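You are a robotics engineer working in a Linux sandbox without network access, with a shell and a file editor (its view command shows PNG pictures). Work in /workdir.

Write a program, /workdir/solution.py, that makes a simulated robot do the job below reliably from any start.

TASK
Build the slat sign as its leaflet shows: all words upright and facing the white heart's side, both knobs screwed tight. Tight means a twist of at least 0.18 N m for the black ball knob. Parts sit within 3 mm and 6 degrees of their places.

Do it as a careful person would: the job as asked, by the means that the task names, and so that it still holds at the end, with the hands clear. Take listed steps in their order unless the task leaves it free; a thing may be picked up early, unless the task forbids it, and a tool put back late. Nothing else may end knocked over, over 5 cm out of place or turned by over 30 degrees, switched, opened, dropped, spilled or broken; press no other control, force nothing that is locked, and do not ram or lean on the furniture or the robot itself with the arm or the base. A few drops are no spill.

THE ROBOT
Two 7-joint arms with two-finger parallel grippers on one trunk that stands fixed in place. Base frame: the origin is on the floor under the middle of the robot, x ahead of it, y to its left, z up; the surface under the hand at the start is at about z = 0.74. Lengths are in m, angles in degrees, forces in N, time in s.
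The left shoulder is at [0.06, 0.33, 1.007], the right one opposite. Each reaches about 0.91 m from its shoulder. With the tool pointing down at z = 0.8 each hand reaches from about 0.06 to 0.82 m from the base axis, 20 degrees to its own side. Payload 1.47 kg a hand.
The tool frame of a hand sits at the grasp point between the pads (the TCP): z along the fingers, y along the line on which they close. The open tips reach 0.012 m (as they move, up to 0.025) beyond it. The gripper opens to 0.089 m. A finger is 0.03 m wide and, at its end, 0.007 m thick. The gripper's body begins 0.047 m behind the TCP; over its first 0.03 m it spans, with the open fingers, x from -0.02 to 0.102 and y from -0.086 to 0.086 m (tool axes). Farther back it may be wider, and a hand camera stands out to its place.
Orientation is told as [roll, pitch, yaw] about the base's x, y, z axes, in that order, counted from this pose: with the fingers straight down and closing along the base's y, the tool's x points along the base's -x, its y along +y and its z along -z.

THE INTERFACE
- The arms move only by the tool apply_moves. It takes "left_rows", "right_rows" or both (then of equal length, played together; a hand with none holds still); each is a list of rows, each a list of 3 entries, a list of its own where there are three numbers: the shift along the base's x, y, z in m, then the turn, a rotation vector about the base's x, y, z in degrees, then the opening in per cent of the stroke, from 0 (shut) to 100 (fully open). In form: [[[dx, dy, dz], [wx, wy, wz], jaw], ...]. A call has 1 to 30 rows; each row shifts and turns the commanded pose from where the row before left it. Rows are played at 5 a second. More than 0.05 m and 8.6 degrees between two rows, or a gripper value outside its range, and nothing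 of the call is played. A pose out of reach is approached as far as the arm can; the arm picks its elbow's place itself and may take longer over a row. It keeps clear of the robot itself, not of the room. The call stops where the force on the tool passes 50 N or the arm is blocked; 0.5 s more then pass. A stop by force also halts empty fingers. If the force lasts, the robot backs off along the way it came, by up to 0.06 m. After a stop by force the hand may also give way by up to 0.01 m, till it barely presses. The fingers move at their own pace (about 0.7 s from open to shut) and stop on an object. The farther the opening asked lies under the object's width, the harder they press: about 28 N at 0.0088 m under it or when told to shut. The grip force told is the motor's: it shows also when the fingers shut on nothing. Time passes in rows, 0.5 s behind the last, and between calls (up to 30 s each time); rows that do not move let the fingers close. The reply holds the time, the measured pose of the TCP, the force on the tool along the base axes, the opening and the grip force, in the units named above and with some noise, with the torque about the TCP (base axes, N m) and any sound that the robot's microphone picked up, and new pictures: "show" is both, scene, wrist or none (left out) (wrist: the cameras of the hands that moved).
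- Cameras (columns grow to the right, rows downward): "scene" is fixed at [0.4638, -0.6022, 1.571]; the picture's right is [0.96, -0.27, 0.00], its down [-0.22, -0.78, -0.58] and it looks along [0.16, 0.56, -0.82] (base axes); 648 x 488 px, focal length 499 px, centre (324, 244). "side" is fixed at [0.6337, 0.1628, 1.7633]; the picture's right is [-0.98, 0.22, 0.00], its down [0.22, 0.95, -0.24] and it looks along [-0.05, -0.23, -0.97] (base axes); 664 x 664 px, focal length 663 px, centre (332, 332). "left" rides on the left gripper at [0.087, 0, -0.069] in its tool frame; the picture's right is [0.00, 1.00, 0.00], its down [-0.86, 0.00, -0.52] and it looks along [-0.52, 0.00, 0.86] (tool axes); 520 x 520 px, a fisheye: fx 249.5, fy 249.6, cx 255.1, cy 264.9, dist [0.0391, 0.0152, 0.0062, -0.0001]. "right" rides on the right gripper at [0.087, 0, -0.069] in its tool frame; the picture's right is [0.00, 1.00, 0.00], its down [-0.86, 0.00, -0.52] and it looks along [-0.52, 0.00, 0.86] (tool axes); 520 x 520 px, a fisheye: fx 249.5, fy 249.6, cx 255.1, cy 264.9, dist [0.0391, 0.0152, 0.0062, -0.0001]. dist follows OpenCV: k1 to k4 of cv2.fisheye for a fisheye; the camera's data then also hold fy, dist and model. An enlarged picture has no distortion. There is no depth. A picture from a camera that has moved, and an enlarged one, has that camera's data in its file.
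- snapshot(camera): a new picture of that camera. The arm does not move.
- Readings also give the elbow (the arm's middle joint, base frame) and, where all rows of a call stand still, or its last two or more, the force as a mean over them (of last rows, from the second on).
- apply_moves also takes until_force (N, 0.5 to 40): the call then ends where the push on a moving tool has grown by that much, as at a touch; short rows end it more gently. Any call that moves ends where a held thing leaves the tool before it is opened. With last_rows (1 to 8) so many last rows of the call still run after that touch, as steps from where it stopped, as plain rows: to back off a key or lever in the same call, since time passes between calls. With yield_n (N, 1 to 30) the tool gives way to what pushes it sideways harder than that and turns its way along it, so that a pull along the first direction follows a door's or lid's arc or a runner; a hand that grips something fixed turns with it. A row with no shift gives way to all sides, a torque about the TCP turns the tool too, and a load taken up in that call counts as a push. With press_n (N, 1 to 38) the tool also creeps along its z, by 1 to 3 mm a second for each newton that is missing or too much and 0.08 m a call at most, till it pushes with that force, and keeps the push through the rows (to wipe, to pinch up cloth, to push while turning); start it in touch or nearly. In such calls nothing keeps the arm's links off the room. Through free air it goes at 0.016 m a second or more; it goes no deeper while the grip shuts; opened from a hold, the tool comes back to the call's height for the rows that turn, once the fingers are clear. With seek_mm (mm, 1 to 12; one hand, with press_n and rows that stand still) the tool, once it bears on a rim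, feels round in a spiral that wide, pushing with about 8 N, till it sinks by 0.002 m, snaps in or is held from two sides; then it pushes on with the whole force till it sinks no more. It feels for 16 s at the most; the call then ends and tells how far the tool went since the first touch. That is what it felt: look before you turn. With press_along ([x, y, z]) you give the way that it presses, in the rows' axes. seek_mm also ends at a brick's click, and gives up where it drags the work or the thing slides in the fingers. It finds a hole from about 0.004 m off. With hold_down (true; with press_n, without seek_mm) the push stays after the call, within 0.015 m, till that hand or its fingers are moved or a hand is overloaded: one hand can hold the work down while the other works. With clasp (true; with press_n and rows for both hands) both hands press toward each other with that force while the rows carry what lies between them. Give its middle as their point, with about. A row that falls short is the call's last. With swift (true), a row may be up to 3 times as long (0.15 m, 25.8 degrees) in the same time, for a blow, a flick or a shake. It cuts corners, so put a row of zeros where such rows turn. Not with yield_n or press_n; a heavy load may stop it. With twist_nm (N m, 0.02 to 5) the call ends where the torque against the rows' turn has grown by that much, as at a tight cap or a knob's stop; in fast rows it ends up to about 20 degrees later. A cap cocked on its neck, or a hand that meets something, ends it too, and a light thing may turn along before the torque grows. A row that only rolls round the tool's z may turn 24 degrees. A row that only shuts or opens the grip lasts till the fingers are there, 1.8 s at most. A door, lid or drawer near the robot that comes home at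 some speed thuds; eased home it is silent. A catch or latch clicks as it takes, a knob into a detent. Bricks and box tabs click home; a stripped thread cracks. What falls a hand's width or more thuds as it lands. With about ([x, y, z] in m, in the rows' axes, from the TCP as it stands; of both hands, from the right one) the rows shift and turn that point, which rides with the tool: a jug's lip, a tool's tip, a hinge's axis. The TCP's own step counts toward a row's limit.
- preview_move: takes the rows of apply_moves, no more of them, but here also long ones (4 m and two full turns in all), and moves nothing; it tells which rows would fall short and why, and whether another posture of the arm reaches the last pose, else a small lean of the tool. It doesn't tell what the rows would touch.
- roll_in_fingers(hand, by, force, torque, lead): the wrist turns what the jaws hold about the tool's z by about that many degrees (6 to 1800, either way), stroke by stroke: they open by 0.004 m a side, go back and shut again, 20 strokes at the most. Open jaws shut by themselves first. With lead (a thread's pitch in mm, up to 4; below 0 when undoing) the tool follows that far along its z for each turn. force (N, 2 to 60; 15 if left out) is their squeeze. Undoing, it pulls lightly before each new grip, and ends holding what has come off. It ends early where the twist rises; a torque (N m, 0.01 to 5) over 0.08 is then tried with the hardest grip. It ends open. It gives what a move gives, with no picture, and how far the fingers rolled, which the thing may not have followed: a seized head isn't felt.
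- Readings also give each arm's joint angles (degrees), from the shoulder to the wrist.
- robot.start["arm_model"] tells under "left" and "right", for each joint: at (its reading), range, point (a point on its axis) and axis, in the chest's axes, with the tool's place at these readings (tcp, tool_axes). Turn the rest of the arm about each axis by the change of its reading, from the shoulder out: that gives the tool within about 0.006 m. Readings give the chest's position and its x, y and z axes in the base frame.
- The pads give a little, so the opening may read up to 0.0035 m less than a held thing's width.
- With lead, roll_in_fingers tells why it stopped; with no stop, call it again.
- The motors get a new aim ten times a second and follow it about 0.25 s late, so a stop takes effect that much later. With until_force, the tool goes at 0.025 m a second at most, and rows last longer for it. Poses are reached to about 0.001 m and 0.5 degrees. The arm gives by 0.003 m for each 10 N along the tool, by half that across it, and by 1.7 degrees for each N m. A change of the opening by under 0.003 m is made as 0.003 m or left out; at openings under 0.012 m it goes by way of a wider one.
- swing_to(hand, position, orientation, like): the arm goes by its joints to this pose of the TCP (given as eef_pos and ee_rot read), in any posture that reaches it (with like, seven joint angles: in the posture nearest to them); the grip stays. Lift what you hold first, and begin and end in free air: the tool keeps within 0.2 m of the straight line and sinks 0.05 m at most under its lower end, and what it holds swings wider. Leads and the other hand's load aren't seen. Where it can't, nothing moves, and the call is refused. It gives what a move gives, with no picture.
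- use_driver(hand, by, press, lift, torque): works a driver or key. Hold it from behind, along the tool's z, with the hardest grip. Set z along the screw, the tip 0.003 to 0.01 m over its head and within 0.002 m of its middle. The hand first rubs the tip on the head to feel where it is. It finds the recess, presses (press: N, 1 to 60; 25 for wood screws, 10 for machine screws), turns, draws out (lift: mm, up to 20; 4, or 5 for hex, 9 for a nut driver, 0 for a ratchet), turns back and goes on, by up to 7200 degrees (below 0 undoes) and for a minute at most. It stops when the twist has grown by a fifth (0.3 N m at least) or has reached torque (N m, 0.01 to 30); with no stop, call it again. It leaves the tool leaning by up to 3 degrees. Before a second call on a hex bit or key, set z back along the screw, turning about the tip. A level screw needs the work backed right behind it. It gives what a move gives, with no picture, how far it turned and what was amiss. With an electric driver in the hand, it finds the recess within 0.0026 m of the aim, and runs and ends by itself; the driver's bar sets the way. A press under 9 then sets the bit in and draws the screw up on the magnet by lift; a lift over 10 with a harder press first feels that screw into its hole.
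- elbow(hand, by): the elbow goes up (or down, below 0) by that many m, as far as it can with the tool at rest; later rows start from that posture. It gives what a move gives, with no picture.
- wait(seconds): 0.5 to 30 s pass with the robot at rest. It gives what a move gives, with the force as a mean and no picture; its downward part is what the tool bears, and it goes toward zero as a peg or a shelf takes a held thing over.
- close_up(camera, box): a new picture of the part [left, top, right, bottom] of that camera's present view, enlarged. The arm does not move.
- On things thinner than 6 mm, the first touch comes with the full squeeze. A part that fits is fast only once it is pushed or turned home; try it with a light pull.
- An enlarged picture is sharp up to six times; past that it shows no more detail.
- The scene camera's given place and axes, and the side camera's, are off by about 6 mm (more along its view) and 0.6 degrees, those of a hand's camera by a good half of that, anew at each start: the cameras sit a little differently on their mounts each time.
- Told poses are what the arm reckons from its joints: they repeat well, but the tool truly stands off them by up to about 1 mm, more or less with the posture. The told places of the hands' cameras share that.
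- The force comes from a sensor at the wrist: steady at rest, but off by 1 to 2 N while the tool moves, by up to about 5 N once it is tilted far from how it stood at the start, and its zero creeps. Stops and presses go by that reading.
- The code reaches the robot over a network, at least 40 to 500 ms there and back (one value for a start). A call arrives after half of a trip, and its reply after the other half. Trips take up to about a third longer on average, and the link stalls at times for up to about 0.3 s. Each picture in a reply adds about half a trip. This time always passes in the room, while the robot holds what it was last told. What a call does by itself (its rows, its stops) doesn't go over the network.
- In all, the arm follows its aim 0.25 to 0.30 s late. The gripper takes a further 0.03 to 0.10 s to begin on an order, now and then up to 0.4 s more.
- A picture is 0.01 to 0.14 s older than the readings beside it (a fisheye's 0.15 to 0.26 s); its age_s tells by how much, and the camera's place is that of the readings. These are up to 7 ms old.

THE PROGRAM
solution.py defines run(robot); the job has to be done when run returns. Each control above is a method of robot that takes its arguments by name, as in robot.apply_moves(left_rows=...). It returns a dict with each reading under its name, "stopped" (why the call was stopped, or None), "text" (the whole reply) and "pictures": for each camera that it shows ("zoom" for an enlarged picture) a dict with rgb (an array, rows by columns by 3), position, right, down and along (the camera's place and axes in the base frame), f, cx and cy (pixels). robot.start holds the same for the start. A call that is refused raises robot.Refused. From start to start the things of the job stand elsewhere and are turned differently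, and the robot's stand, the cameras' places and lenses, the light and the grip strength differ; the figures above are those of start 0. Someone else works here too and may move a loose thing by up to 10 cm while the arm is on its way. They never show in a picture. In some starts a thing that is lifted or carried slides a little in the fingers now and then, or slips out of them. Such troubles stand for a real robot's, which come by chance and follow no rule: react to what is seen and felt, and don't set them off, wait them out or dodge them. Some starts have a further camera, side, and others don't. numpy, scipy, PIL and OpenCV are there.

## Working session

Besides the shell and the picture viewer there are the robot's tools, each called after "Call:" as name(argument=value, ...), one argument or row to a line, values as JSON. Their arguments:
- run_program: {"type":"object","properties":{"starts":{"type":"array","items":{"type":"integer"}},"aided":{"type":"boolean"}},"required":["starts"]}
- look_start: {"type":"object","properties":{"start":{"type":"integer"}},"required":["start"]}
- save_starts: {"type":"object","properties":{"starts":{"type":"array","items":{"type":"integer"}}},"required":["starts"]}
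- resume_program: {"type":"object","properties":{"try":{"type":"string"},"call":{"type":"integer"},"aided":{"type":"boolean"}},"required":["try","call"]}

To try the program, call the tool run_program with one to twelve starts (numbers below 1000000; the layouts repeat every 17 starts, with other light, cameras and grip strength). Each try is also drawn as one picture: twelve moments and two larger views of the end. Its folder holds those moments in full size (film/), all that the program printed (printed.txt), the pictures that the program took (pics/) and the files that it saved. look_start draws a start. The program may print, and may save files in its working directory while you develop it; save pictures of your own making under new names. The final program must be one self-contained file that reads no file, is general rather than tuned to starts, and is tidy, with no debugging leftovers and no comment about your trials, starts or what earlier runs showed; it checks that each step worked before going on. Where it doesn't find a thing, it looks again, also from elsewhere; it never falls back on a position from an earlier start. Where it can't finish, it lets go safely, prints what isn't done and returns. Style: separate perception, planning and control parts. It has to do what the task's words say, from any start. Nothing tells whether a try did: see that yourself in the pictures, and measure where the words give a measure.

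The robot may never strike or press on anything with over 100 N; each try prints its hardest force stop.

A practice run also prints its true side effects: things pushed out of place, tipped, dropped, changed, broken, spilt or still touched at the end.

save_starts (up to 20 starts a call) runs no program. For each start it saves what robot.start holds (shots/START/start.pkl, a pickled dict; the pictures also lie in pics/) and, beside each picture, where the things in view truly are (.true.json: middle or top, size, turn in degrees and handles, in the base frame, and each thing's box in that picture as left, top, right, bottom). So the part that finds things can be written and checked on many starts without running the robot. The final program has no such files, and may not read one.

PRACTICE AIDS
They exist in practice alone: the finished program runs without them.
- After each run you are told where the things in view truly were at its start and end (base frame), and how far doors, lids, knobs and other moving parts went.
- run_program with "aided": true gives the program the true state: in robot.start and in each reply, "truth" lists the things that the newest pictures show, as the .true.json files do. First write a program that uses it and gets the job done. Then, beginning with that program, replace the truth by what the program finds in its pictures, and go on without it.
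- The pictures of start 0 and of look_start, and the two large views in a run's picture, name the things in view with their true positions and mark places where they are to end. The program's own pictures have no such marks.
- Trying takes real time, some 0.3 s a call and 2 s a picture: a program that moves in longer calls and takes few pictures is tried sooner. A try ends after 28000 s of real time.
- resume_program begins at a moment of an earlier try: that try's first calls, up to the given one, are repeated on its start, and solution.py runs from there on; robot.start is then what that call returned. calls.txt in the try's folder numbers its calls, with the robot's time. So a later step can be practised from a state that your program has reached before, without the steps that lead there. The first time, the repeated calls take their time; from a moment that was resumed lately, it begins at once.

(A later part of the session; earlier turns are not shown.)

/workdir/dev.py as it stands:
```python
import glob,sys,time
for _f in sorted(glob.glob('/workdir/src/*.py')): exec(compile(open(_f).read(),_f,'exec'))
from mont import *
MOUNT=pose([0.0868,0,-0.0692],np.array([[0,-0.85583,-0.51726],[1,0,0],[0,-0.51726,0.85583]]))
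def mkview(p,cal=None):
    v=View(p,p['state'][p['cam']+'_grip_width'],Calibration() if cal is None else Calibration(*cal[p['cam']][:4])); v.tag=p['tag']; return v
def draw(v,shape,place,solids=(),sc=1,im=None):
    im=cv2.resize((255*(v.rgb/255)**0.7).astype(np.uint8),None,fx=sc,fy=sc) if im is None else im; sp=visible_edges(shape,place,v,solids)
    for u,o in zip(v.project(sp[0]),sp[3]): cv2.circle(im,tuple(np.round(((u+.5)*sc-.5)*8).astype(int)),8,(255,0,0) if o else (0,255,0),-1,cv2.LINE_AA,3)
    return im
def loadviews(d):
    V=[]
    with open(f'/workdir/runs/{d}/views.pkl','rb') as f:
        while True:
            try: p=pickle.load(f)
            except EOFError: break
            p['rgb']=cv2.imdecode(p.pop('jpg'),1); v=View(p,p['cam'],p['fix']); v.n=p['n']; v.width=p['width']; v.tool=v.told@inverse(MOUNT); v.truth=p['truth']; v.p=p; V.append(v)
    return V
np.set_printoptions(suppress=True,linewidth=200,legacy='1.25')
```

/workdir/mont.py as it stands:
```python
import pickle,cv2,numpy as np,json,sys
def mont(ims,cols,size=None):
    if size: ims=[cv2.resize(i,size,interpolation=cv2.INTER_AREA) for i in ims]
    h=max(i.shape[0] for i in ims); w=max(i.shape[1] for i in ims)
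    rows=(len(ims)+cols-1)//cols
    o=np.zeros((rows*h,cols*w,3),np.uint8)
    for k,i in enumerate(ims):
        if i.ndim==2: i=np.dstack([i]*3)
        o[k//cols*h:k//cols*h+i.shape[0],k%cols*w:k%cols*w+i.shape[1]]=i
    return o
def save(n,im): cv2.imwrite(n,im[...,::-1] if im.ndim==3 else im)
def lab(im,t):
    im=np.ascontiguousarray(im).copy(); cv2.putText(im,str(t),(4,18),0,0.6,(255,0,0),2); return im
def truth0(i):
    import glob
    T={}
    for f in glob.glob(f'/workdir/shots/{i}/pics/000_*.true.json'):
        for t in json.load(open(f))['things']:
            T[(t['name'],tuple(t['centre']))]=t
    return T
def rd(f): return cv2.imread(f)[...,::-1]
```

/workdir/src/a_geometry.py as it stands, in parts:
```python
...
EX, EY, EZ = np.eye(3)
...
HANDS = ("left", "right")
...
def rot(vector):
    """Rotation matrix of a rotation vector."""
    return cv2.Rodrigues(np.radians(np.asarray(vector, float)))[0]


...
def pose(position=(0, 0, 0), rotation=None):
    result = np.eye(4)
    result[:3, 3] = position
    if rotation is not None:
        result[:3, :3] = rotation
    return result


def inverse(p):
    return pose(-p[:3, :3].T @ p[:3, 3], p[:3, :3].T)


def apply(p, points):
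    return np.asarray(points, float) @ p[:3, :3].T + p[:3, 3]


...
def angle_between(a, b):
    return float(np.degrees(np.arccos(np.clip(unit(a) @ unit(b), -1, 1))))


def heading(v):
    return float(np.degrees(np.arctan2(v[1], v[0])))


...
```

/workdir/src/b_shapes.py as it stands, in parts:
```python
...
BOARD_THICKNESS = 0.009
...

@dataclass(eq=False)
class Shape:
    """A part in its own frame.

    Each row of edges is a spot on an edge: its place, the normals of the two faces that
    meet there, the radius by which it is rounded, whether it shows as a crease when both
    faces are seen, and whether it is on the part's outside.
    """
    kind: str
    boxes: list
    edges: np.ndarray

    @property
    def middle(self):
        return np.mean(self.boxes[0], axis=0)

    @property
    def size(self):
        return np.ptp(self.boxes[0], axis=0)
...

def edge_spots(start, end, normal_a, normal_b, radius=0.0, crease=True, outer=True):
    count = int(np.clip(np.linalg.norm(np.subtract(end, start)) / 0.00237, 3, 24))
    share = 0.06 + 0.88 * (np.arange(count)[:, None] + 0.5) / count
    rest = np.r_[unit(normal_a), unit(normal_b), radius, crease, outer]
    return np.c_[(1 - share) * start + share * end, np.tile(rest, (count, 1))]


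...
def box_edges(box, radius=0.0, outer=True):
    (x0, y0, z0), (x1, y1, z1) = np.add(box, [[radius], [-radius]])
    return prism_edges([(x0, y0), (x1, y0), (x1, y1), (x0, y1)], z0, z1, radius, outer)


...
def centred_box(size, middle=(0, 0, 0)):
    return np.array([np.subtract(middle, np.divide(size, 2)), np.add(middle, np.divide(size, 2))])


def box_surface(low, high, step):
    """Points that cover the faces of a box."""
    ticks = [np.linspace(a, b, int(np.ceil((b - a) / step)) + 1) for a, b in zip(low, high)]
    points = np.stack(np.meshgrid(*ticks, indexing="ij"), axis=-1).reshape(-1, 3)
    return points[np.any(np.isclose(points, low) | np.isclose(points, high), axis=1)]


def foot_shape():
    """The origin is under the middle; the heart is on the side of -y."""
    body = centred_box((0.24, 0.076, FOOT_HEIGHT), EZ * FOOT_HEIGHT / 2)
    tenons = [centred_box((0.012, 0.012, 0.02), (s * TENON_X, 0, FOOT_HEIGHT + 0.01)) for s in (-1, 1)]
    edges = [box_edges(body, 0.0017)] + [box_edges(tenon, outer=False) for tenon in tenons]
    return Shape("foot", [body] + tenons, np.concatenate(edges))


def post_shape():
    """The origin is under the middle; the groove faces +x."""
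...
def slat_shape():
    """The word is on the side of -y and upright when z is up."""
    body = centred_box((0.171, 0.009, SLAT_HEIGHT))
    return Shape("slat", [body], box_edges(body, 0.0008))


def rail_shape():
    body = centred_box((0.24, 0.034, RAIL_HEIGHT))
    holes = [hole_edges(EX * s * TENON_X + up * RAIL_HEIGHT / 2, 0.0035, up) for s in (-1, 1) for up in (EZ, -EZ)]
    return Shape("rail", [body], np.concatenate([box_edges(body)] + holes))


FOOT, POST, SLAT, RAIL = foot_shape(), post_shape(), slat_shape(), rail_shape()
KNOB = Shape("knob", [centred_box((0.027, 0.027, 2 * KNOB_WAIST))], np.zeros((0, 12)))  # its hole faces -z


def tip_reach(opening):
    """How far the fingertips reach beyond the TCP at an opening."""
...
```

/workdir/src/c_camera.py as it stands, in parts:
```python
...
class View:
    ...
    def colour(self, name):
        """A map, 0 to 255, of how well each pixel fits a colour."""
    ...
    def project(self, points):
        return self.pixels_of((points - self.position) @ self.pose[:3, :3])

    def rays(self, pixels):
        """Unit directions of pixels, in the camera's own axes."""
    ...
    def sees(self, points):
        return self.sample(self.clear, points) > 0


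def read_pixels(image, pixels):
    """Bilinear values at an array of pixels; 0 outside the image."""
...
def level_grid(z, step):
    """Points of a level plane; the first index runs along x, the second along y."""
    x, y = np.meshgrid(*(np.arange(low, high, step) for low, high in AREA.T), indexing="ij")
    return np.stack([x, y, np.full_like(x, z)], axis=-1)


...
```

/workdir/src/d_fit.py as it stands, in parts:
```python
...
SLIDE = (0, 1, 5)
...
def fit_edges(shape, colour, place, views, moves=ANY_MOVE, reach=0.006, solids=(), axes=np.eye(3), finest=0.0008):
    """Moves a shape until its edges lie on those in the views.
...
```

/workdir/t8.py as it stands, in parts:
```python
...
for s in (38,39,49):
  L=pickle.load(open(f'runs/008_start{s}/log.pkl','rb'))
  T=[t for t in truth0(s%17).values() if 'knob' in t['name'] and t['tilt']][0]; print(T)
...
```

View /workdir/v/a.png

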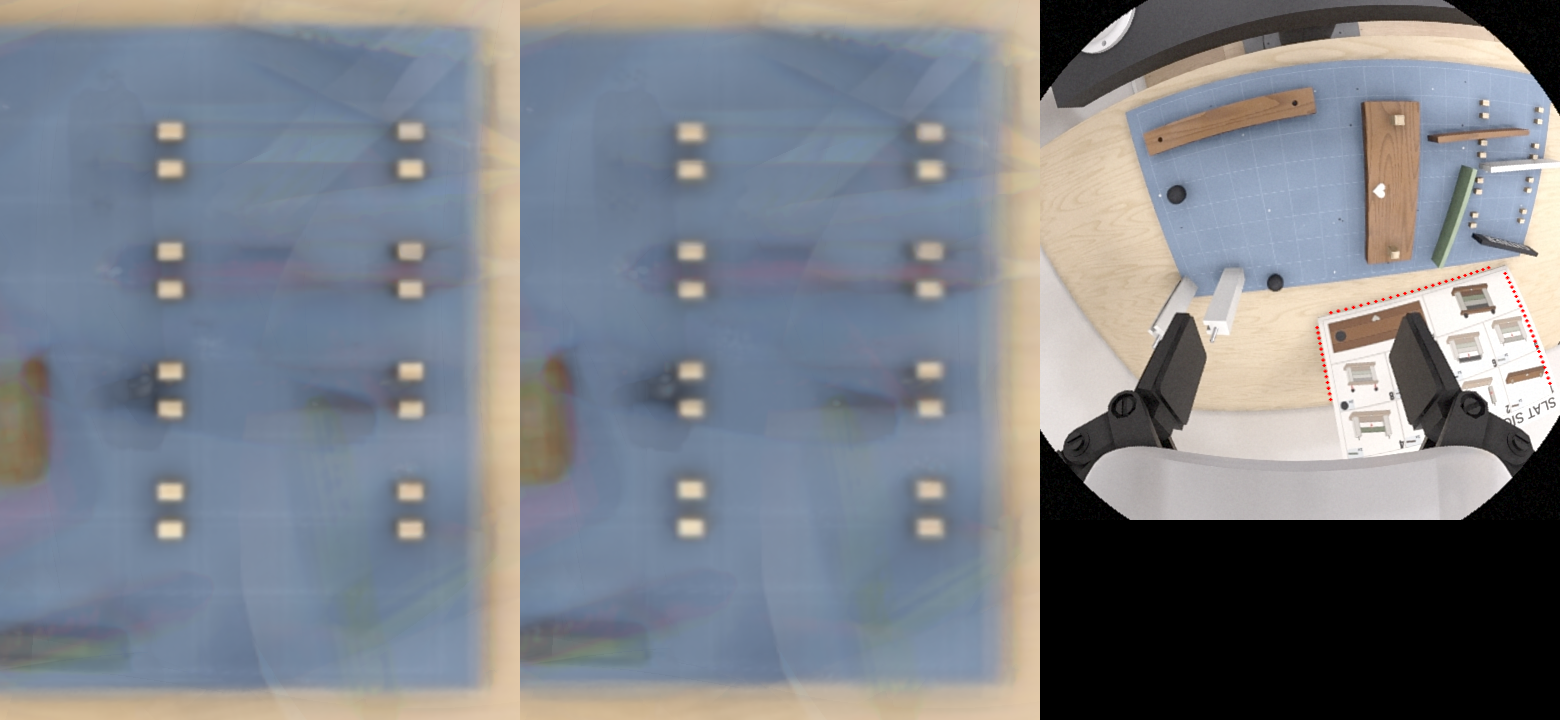

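```bash
cd /workdir && python3 - <<'E'
s=open('src/b_shapes.py').read()
s=s.replace('''FOOT, POST, SLAT, RAIL = foot_shape(), post_shape(), slat_shape(), rail_shape()
''','''def board_shape():
    """The origin is in the middle of the top; the pegs of the slat rack are on the side of +y."""
    body = centred_box((0.34, 0.68, BOARD_THICKNESS), -EZ * BOARD_THICKNESS / 2)
    pegs = [centred_box((0.008, 0.012, 0.012), (-0.105 + 0.06 * slot + aside, y, 0.006))
            for slot in range(4) for aside in (-0.0095, 0.0095) for y in (0.185, 0.305)]
    return Shape("board", [body] + pegs, box_edges(body))


def leaflet_shape():
    """The origin is in the middle of the lower edge; the print faces -x."""
    sheet = centred_box((0.002, 0.42, 0.3), (0.001, 0, 0.151))
    return Shape("leaflet", [sheet], box_edges(sheet))


FOOT, POST, SLAT, RAIL = foot_shape(), post_shape(), slat_shape(), rail_shape()
BOARD, LEAFLET = board_shape(), leaflet_shape()
''').replace('''  # its hole faces -z
''','''  # its hole faces -z
LEAFLET_LEAN = 30.0
EASEL = np.array([(0, -0.21, -0.1), (0.15, 0.21, 0.305)])  # the leaflet with the space behind it
''')
s=s.replace('''def edge_spots(''','''@dataclass(eq=False)
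class Part:
    name: str
    shape: Shape
    colour: str
    pose: np.ndarray = None  # None while it isn't known
    seat: np.ndarray = None  # its place in the foot's frame, once it is built in

    @property
    def middle(self):
        return apply(self.pose, self.shape.middle)

    @property
    def solids(self):
        return [(self.pose, box) for box in self.shape.boxes]


def edge_spots(''',1)
s=s.replace('''def foot_shape():''','''def box_distance(points, place, box):
    """How far the points are outside a placed box; below 0 inside it."""
    excess = np.abs((points - apply(place, np.mean(box, axis=0))) @ place[:3, :3]) - np.ptp(box, axis=0) / 2
    return np.linalg.norm(np.maximum(excess, 0), axis=-1) + np.minimum(excess.max(axis=-1), 0)


def foot_shape():''',1)
open('src/b_shapes.py','w').write(s)
E
cat > src/e_find.py <<'E'
# ======================================================================================
# Perception: finding things on the table
# ======================================================================================

CELL = 0.003
PART_COLOURS = ("brown", "green", "white", "black")
RESTING = {"foot": [(0, 0, 0)],
           "post": [(0, 0, 0), (0, 90, 0), (120 / 3 ** 0.5,) * 3, (0, 60, 0), (0, 45, 0), (0, 30, 0)],
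           "slat": [(0, 0, 0), (90, 0, 0), (0, 90, 0), (0, 20, 0), (0, 45, 0)],
           "rail": [(0, 0, 0), (90, 0, 0), (0, 12, 0), (0, 35, 0)],
           "knob": [(0, 0, 0)]}  # turns into the ways in which a part may stand, lie or lean


def nearest_views(views, point, count):
    seeing = [view for view in views if view.sees(point[None])[0]]
    return sorted(seeing, key=lambda view: np.linalg.norm(view.position - point))[:count]


def colour_share(views, colour, points):
    """For each point, the share of the views that show the colour there."""
    votes, weights = 0.0, 0.5
    for view in views:
        pixels = view.project(points)
        seen = read_pixels(view.clear, pixels).astype(float)
        votes, weights = votes + seen * read_pixels(view.colour(colour), pixels) / 255, weights + seen
    return votes / weights


def find_board(views, height):
    grid = level_grid(height, CELL)
    labels, _ = ndimage.label(ndimage.binary_opening(colour_share(views, "blue", grid) > 0.5, iterations=2))
    sizes = np.bincount(labels.ravel())
    corners = cv2.boxPoints(cv2.minAreaRect(grid[(labels > 0) & (sizes[labels] > 1500)][:, :2].astype(np.float32)))
    across = min(corners[1] - corners[0], corners[2] - corners[1], key=np.linalg.norm)
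    rough = pose(np.r_[corners.mean(axis=0), height], rot(EZ * heading(across)))
    board, _ = fit_edges(BOARD, "blue", rough, views, SLIDE, reach=0.012, finest=0.002)
    pegs = np.mean(BOARD.boxes[1:], axis=1)
    return min(board, board @ HALF_TURN, key=lambda place: colour_share(views, "blue", apply(place, pegs)).mean())


def find_leaflet(views, table_z):
    """Finds the leaflet by its lower edge: white paper above, none on the table before it or to its sides."""
    grid = level_grid(table_z, CELL)
    paper, ground = (colour_share(views, "white", grid + EZ * up).astype(np.float32) for up in (0.005, 0.0))
    along = np.linspace(-0.2, 0.2, 21)
    inside = np.c_[np.full(21, 0.003), along]
    outside = np.r_[inside - (0.012, 0), [(x, y) for x in (0.003, 0.01) for y in (-0.23, -0.22, 0.22, 0.23)]]
    seeds = np.argwhere(paper > 0.5)[::2]
    guesses = []
    for yaw in np.arange(-60, 60, 1.5):
        high, low = (read_pixels(image, (seeds[:, None] + spots @ rot(EZ * yaw)[:2, :2].T / CELL)[..., ::-1])
                     for image, spots in ((paper, inside), (ground, outside)))
        scores = high.mean(axis=1) - low.mean(axis=1)
        guesses.append((scores.max(), pose(grid[tuple(seeds[scores.argmax()])], rot(EZ * yaw) @ rot(EY * LEAFLET_LEAN))))
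    return fit_edges(LEAFLET, "white", max(guesses, key=lambda guess: guess[0])[1], views, SLIDE, 0.015, finest=0.003)[0]


class Votes:
    """For each cell of the space over the table, the share of the views that show each colour there."""

    def __init__(self, views, table_z):
        ground = level_grid(table_z + CELL / 2, CELL)
        rows, columns = np.array(ground.shape[:2]) // 8
        coarse = ground[:8 * rows:8, :8 * columns:8] + 3.5 * CELL * (EX + EY)
        self.origin, self.table_z = ground[0, 0], table_z
        self.shares = np.zeros((len(PART_COLOURS), 8 * rows, 8 * columns, 72), np.uint8)
        layers = []
        for view in views:
            steep = view.rays(np.dstack(np.indices(view.clear.shape)[::-1])) @ view.pose[2, :3] < -0.5
            seen = view.clear * steep
            layers.append((view, seen, np.dstack([view.colour(name) * seen for name in PART_COLOURS])))
        for level in range(self.shares.shape[3]):
            votes = np.zeros((8 * rows, 8 * columns, len(PART_COLOURS)), np.uint16)
            count = np.zeros(votes.shape[:2], np.uint8)
            for view, seen, colours in layers:
                pixels = cv2.resize(view.project(coarse + EZ * CELL * level).astype(np.float32), None, fx=8, fy=8)
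                votes += cv2.remap(colours, pixels, None, cv2.INTER_LINEAR)
                count += cv2.remap(seen, pixels, None, cv2.INTER_LINEAR)
            self.shares[..., level] = np.minimum(votes.transpose(2, 0, 1) / (count + np.float32(0.7)), 255)

    def candidates(self, shape, colour, solids, count=5):
        """Poses at which the shape is filled with its colour and not surrounded by it, clear of the solids."""
        shares = self.shares[PART_COLOURS.index(colour)]
        cells = np.argwhere(shares > 60)
        points = self.origin + CELL * cells
        taken = np.zeros(len(cells), bool)
        for place, box in solids:
            taken |= box_distance(points, place, box) < 0.003
        free = shares.copy()
        free[tuple(cells[taken].T)] = 0
        low, high = shape.boxes[0] - shape.middle
        inset = 0.0065 if shape is KNOB else 0.003
        inside = box_surface(low + inset, high - inset, 0.016)
        around = box_surface(low - 0.011 + inset, high + 0.011 - inset, 0.02)
        around = around[np.sum((around < low) | (around > high), axis=1) == 1]

        def score(middles, turns, order):
            means = []
            for volume, spots in ((free, inside), (shares, around)):
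                places = (middles[:, :, None] + turns @ spots.T - self.origin[:, None]) / CELL
                places[:, 2] = np.maximum(places[:, 2], 0)
                means.append(ndimage.map_coordinates(volume, places.transpose(1, 0, 2), order=order).mean(axis=1))
            sunk = self.table_z - 0.002 - middles[:, 2] + np.abs(turns[:, 2]) @ high
            return (means[0] - 0.8 * means[1]) / 255 - 50 * np.maximum(sunk, 0)

        random = np.random.default_rng(0)
        surround = np.mean([shares[tuple(np.clip(cells + step, 0, np.array(shares.shape) - 1).T)]
                            for step in itertools.product((-14, 0, 14), (-14, 0, 14), (0,))], axis=0)
        seeds = points[free[tuple(cells.T)] > np.maximum(130, surround + 50)]
        seeds = random.permutation(seeds)[:1200]
        if not len(seeds):
            return []
        tries = [rot(EZ * yaw) @ rot(rest) for rest in RESTING[shape.kind]
                 for yaw in range(0, 1 if shape is KNOB else 360, 24)]
        scores = np.array([score(seeds, np.tile(turn, (len(seeds), 1, 1)), 0) for turn in tries])
        best = spread_out(seeds, scores.max(axis=0), 0.008, 80)
        middles, turns = seeds[best], np.array(tries)[scores.argmax(axis=0)[best]]
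        scores = score(middles, turns, 1)
        may_turn = {"knob": (0, 0, 0), "foot": (0, 0, 1)}.get(shape.kind, (1, 1, 1))
        levers = np.sqrt(np.sum(high ** 2) - high ** 2)
        for size in np.geomspace(0.01, 0.001, 160):
            steps = random.normal(0, size, (2, len(middles), 3)) * (random.random((2, len(middles), 3)) < 0.35)
            moved = middles + np.einsum("nij,nj->ni", turns, steps[0])
            swung = turns @ Rotation.from_rotvec(steps[1] * may_turn / levers).as_matrix()
            new = score(moved, swung, 1)
            better = new > scores
            middles[better], turns[better], scores[better] = moved[better], swung[better], new[better]
        self.scores = scores[spread_out(middles, scores, 0.02, count)]  #DEV
        return [pose(middles[k] - turns[k] @ shape.middle, turns[k])
                for k in spread_out(middles, scores, 0.02, count) if scores[k] > 0.15]


def spread_out(points, scores, distance, count):
    """The numbers of the best points, no two of them closer than the distance."""
    chosen, scores = [], scores.copy()
    while len(chosen) < count and np.isfinite(scores.max()):
        chosen.append(scores.argmax())
        scores[np.linalg.norm(points - points[chosen[-1]], axis=1) < distance] = -np.inf
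    return chosen


E
sed -i 's/^def inverse(p):/HALF_TURN = pose(rotation=np.diag([-1.0, -1.0, 1.0]))\n\n\ndef inverse(p):/' src/a_geometry.py
cat > t14.py <<'E'
from dev import *
cal=pickle.load(open('cal.pkl','rb'))
for d in list(cal)[int(sys.argv[1])::2]:
    L=pickle.load(open(d+'/log.pkl','rb')); T=list(truth0(int(d[-2:])%17).values())
    V=[mkview(p,cal[d]) for p in L if p['tag']=='survey']; t0=time.time()
    z=np.mean([cal[d][h][4] for h in HANDS]); B=find_board(V,z); Lf=find_leaflet(V,z-0.009); t1=time.time()
    vo=Votes(V,z-0.009); t2=time.time(); sol=[(Lf,EASEL)]
    print(d[-2:],'board',B[:2,3].round(3),round(heading(B[:3,0])),'leaflet',Lf[:2,3].round(3),round(heading(Lf[:3,0])))
    for n,S,c in [('foot',FOOT,'brown'),('post',POST,'white'),('post',POST,'white'),('rail',RAIL,'brown')]+[(c+' slat',SLAT,c) for c in PART_COLOURS]+[('knob',KNOB,'black')]*2:
        C=vo.candidates(S,c,sol,3); tc=np.array([t['centre'] for t in T if n in t['name']])
        err=[np.linalg.norm(tc-apply(P,S.middle),axis=1).min()*1000 for P in C]
        k=[i for i,e in enumerate(err) if e<20]
        if k: sol.append((C[k[0]],S.boxes[0]))
        bad=[round(s,2) for s,e in zip(vo.scores,err) if e>60]
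        print(' ',n[:5],('' if k and k[0]==0 else '!!'),round(vo.scores[k[0]],2) if k else None,bad[:1],end='')
    print('\n   time',np.diff([t0,t1,t2,time.time()]).round(1))
E
export OMP_NUM_THREADS=1 OPENBLAS_NUM_THREADS=1; python3 t14.py 0 > o0.txt 2>&1 & python3 t14.py 1 > o1.txt 2>&1; wait; cat o0.txt o1.txt
```

```text
37 board [0.515 0.031] 0 leaflet [0.719 0.03 ] 0
  foot  0.35 []  post !! 0.42 [0.46]  post !! 0.42 [0.43]  rail  0.47 [0.4]  brown  0.66 []  green  0.46 []  white  0.62 []  black  0.62 [0.46]  knob  0.6 [0.39]  knob  0.42 [0.39]
   time [ 2.7  3.7 13.6]
39 board [ 0.411 -0.078] -1 leaflet [ 0.623 -0.062] 4
  foot  0.33 []  post  0.52 [0.48]  post !! 0.45 [0.47]  rail  0.49 []  brown  0.69 []  green  0.57 []  white  0.64 [0.55]  black  0.64 []  knob  0.6 [0.43]  knob !! 0.4 [0.41]
   time [ 2.4  2.9 12.5]
41 board [0.518 0.035] 0 leaflet [0.756 0.008] 3
  foot  0.34 []  post  0.53 [0.44]  post  0.47 [0.44]  rail  0.48 [0.39]  brown  0.67 []  green  0.63 []  white  0.62 [0.49]  black  0.66 []  knob  0.59 [0.39]  knob  0.52 [0.38]
   time [ 2.3  2.8 13.5]
43 board [ 0.472 -0.017] 1 leaflet [0.702 0.062] -7
  foot  0.34 []  post !! None [0.5]  post !! None [0.5]  rail  0.47 []  brown  0.68 []  green  0.63 []  white  0.63 [0.59]  black  0.6 []  knob  0.62 [0.4]  knob  0.61 [0.4]
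   time [ 2.1  2.8 11.9]
47 board [ 0.565 -0.02 ] 0 leaflet [ 0.768 -0.02 ] 0
  foot  0.33 []  post  0.52 [0.5]  post  0.47 [0.46]  rail  0.46 [0.4]  brown  0.65 []  green  0.59 []  white  0.6 [0.54]  black !! None [0.46]  knob  0.61 [0.4]  knob  0.55 [0.4]
   time [ 2.3  2.8 14.1]
49 board [ 0.465 -0.12 ] 0 leaflet [ 0.713 -0.173] 9
  foot  0.35 []  post !! 0.46 [0.46]  post !! 0.45 [0.46]  rail  0.47 []  brown  0.65 []  green  0.68 []  white  0.65 [0.54]  black  0.6 []  knob  0.58 [0.41]  knob  0.56 [0.41]
   time [ 2.2  2.9 12.6]
38 board [ 0.512 -0.104] -1 leaflet [ 0.764 -0.141] -16
  foot  0.34 []  post  0.52 [0.43]  post  0.47 [0.46]  rail  0.47 []  brown  0.67 []  green  0.65 []  white  0.63 [0.54]  black  0.61 []  knob  0.6 [0.39]  knob  0.59 [0.42]
   time [ 3.2  3.1 13.6]
40 board [ 0.463 -0.01 ] 1 leaflet [ 0.692 -0.105] 3
  foot  0.34 []  post !! 0.48 [0.51]  post !! None [0.5]  rail  0.47 [0.39]  brown  0.64 []  green  0.66 []  white  0.61 [0.55]  black  0.61 []  knob  0.61 [0.4]  knob  0.6 [0.43]
   time [ 2.2  2.8 13. ]
42 board [ 0.415 -0.07 ] 0 leaflet [ 0.638 -0.139] -2
  foot  0.33 []  post  0.52 [0.42]  post !! 0.46 [0.5]  rail  0.49 []  brown  0.63 [0.47]  green  0.67 []  white  0.67 [0.59]  black  0.59 [0.49]  knob !! None [0.6]  knob !! None [0.6]
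   time [ 2.4  3.1 14.5]
45 board [0.41  0.031] -2 leaflet [0.646 0.122] -4
  foot  0.35 []  post  0.49 [0.43]  post  0.49 [0.45]  rail  0.5 [0.44]  brown  0.62 []  green  0.67 []  white  0.63 [0.53]  black  0.58 [0.46]  knob  0.6 [0.39]  knob  0.52 [0.41]
   time [ 2.3  2.9 13.1]
48 board [0.408 0.052] 0 leaflet [0.638 0.157] 9
  foot  0.34 []  post  0.5 []  post  0.48 [0.46]  rail  0.45 [0.38]  brown  0.62 []  green  0.65 []  white  0.61 [0.52]  black  0.64 []  knob  0.58 [0.39]  knob  0.56 [0.4]
   time [ 2.4  2.8 13. ]
50 board [ 0.413 -0.125] 1 leaflet [ 0.65  -0.139] 5
  foot  0.33 []  post !! 0.49 [0.51]  post !! None [0.53]  rail !! None [0.51]  brown  0.67 []  green  0.7 []  white  0.69 [0.67]  black  0.64 [0.51]  knob !! 0.58 [0.59]  knob  0.61 [0.49]
   time [ 2.   2.9 12.2]
```

```bash
cd /workdir && cat > t15.py <<'E'
from dev import *
cal=pickle.load(open('cal.pkl','rb')); ims=[]
for s,n,S,c in ((43,'post',POST,'white'),(40,'post',POST,'white'),(47,'black slat',SLAT,'black'),(42,'knob',KNOB,'black'),(50,'rail',RAIL,'brown')):
    d=f'runs/008_start{s}'; L=pickle.load(open(d+'/log.pkl','rb')); T=list(truth0(s%17).values())
    V=[mkview(p,cal[d]) for p in L if p['tag']=='survey']; Lf=find_leaflet(V,0.7395); vo=Votes(V,0.7395)
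    print(s,[t['centre'] for t in T if n in t['name']])
    for P,sc in zip(vo.candidates(S,c,[(Lf,EASEL)],8),vo.scores): print('  ',apply(P,S.middle).round(3),round(angle_between(P[:3,2],EZ)),round(sc,2),end='')
    print(); sh=vo.shares[PART_COLOURS.index(c)]
    ims+=[sh[...,k] for k in ((4,20,36) if S is POST else (1,4,8))]
save('v/a.png',mont(ims,3))
E
python3 t15.py
```

```text
43 [[0.624, -0.286, 0.826], [0.564, -0.348, 0.826]]
   [ 0.369 -0.705  0.788] 91 0.49   [ 0.563 -0.348  0.816] 0 0.49   [ 0.476 -0.71   0.789] 89 0.48   [ 0.677 -0.705  0.788] 91 0.47   [ 0.448 -0.71   0.787] 90 0.46   [ 0.413 -0.705  0.804] 83 0.46   [ 0.624 -0.286  0.817] 2 0.46   [ 0.764 -0.703  0.789] 91 0.45
40 [[0.584, -0.376, 0.817], [0.694, -0.266, 0.798]]
   [ 0.428 -0.704  0.794] 89 0.52   [ 0.45  -0.703  0.796] 88 0.51   [ 0.334 -0.705  0.791] 89 0.5   [ 0.36  -0.703  0.797] 88 0.48   [ 0.494 -0.704  0.794] 90 0.48   [ 0.584 -0.375  0.82 ] 0 0.48   [ 0.715 -0.709  0.789] 89 0.45   [ 0.75  -0.706  0.785] 94 0.44
47 [[0.369, 0.269, 0.748]]
   [ 0.26  -0.064  0.947] 65 0.46   [0.711 0.139 0.764] 19 0.46   [0.207 0.033 0.948] 109 0.45   [0.219 0.01  0.946] 67 0.45   [ 0.192 -0.126  0.947] 113 0.43   [ 0.188 -0.076  0.946] 109 0.43   [0.115 0.101 0.907] 61 0.42   [0.184 0.1   0.946] 66 0.42
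42 [[0.526, -0.44, 0.754], [0.465, -0.436, 0.755]]
   [0.109 0.082 0.912] 0 0.59   [0.145 0.098 0.929] 0 0.45   [ 0.115 -0.45   0.887] 0 0.44   [0.199 0.117 0.936] 0 0.44   [ 0.107 -0.451  0.793] 0 0.43   [ 0.249 -0.362  0.944] 0 0.42   [0.25  0.039 0.942] 0 0.42   [ 0.117 -0.405  0.847] 0 0.41
50 [[0.303, -0.317, 0.756]]
   [0.571 0.078 0.778] 122 0.51   [0.568 0.041 0.781] 122 0.49   [0.581 0.083 0.76 ] 119 0.49   [ 0.303 -0.318  0.763] 24 0.49   [ 0.31  -0.303  0.784] 63 0.44   [ 0.358 -0.105  0.762] 86 0.44   [ 0.311 -0.333  0.777] 62 0.42   [ 0.414 -0.108  0.768] 99 0.41
```

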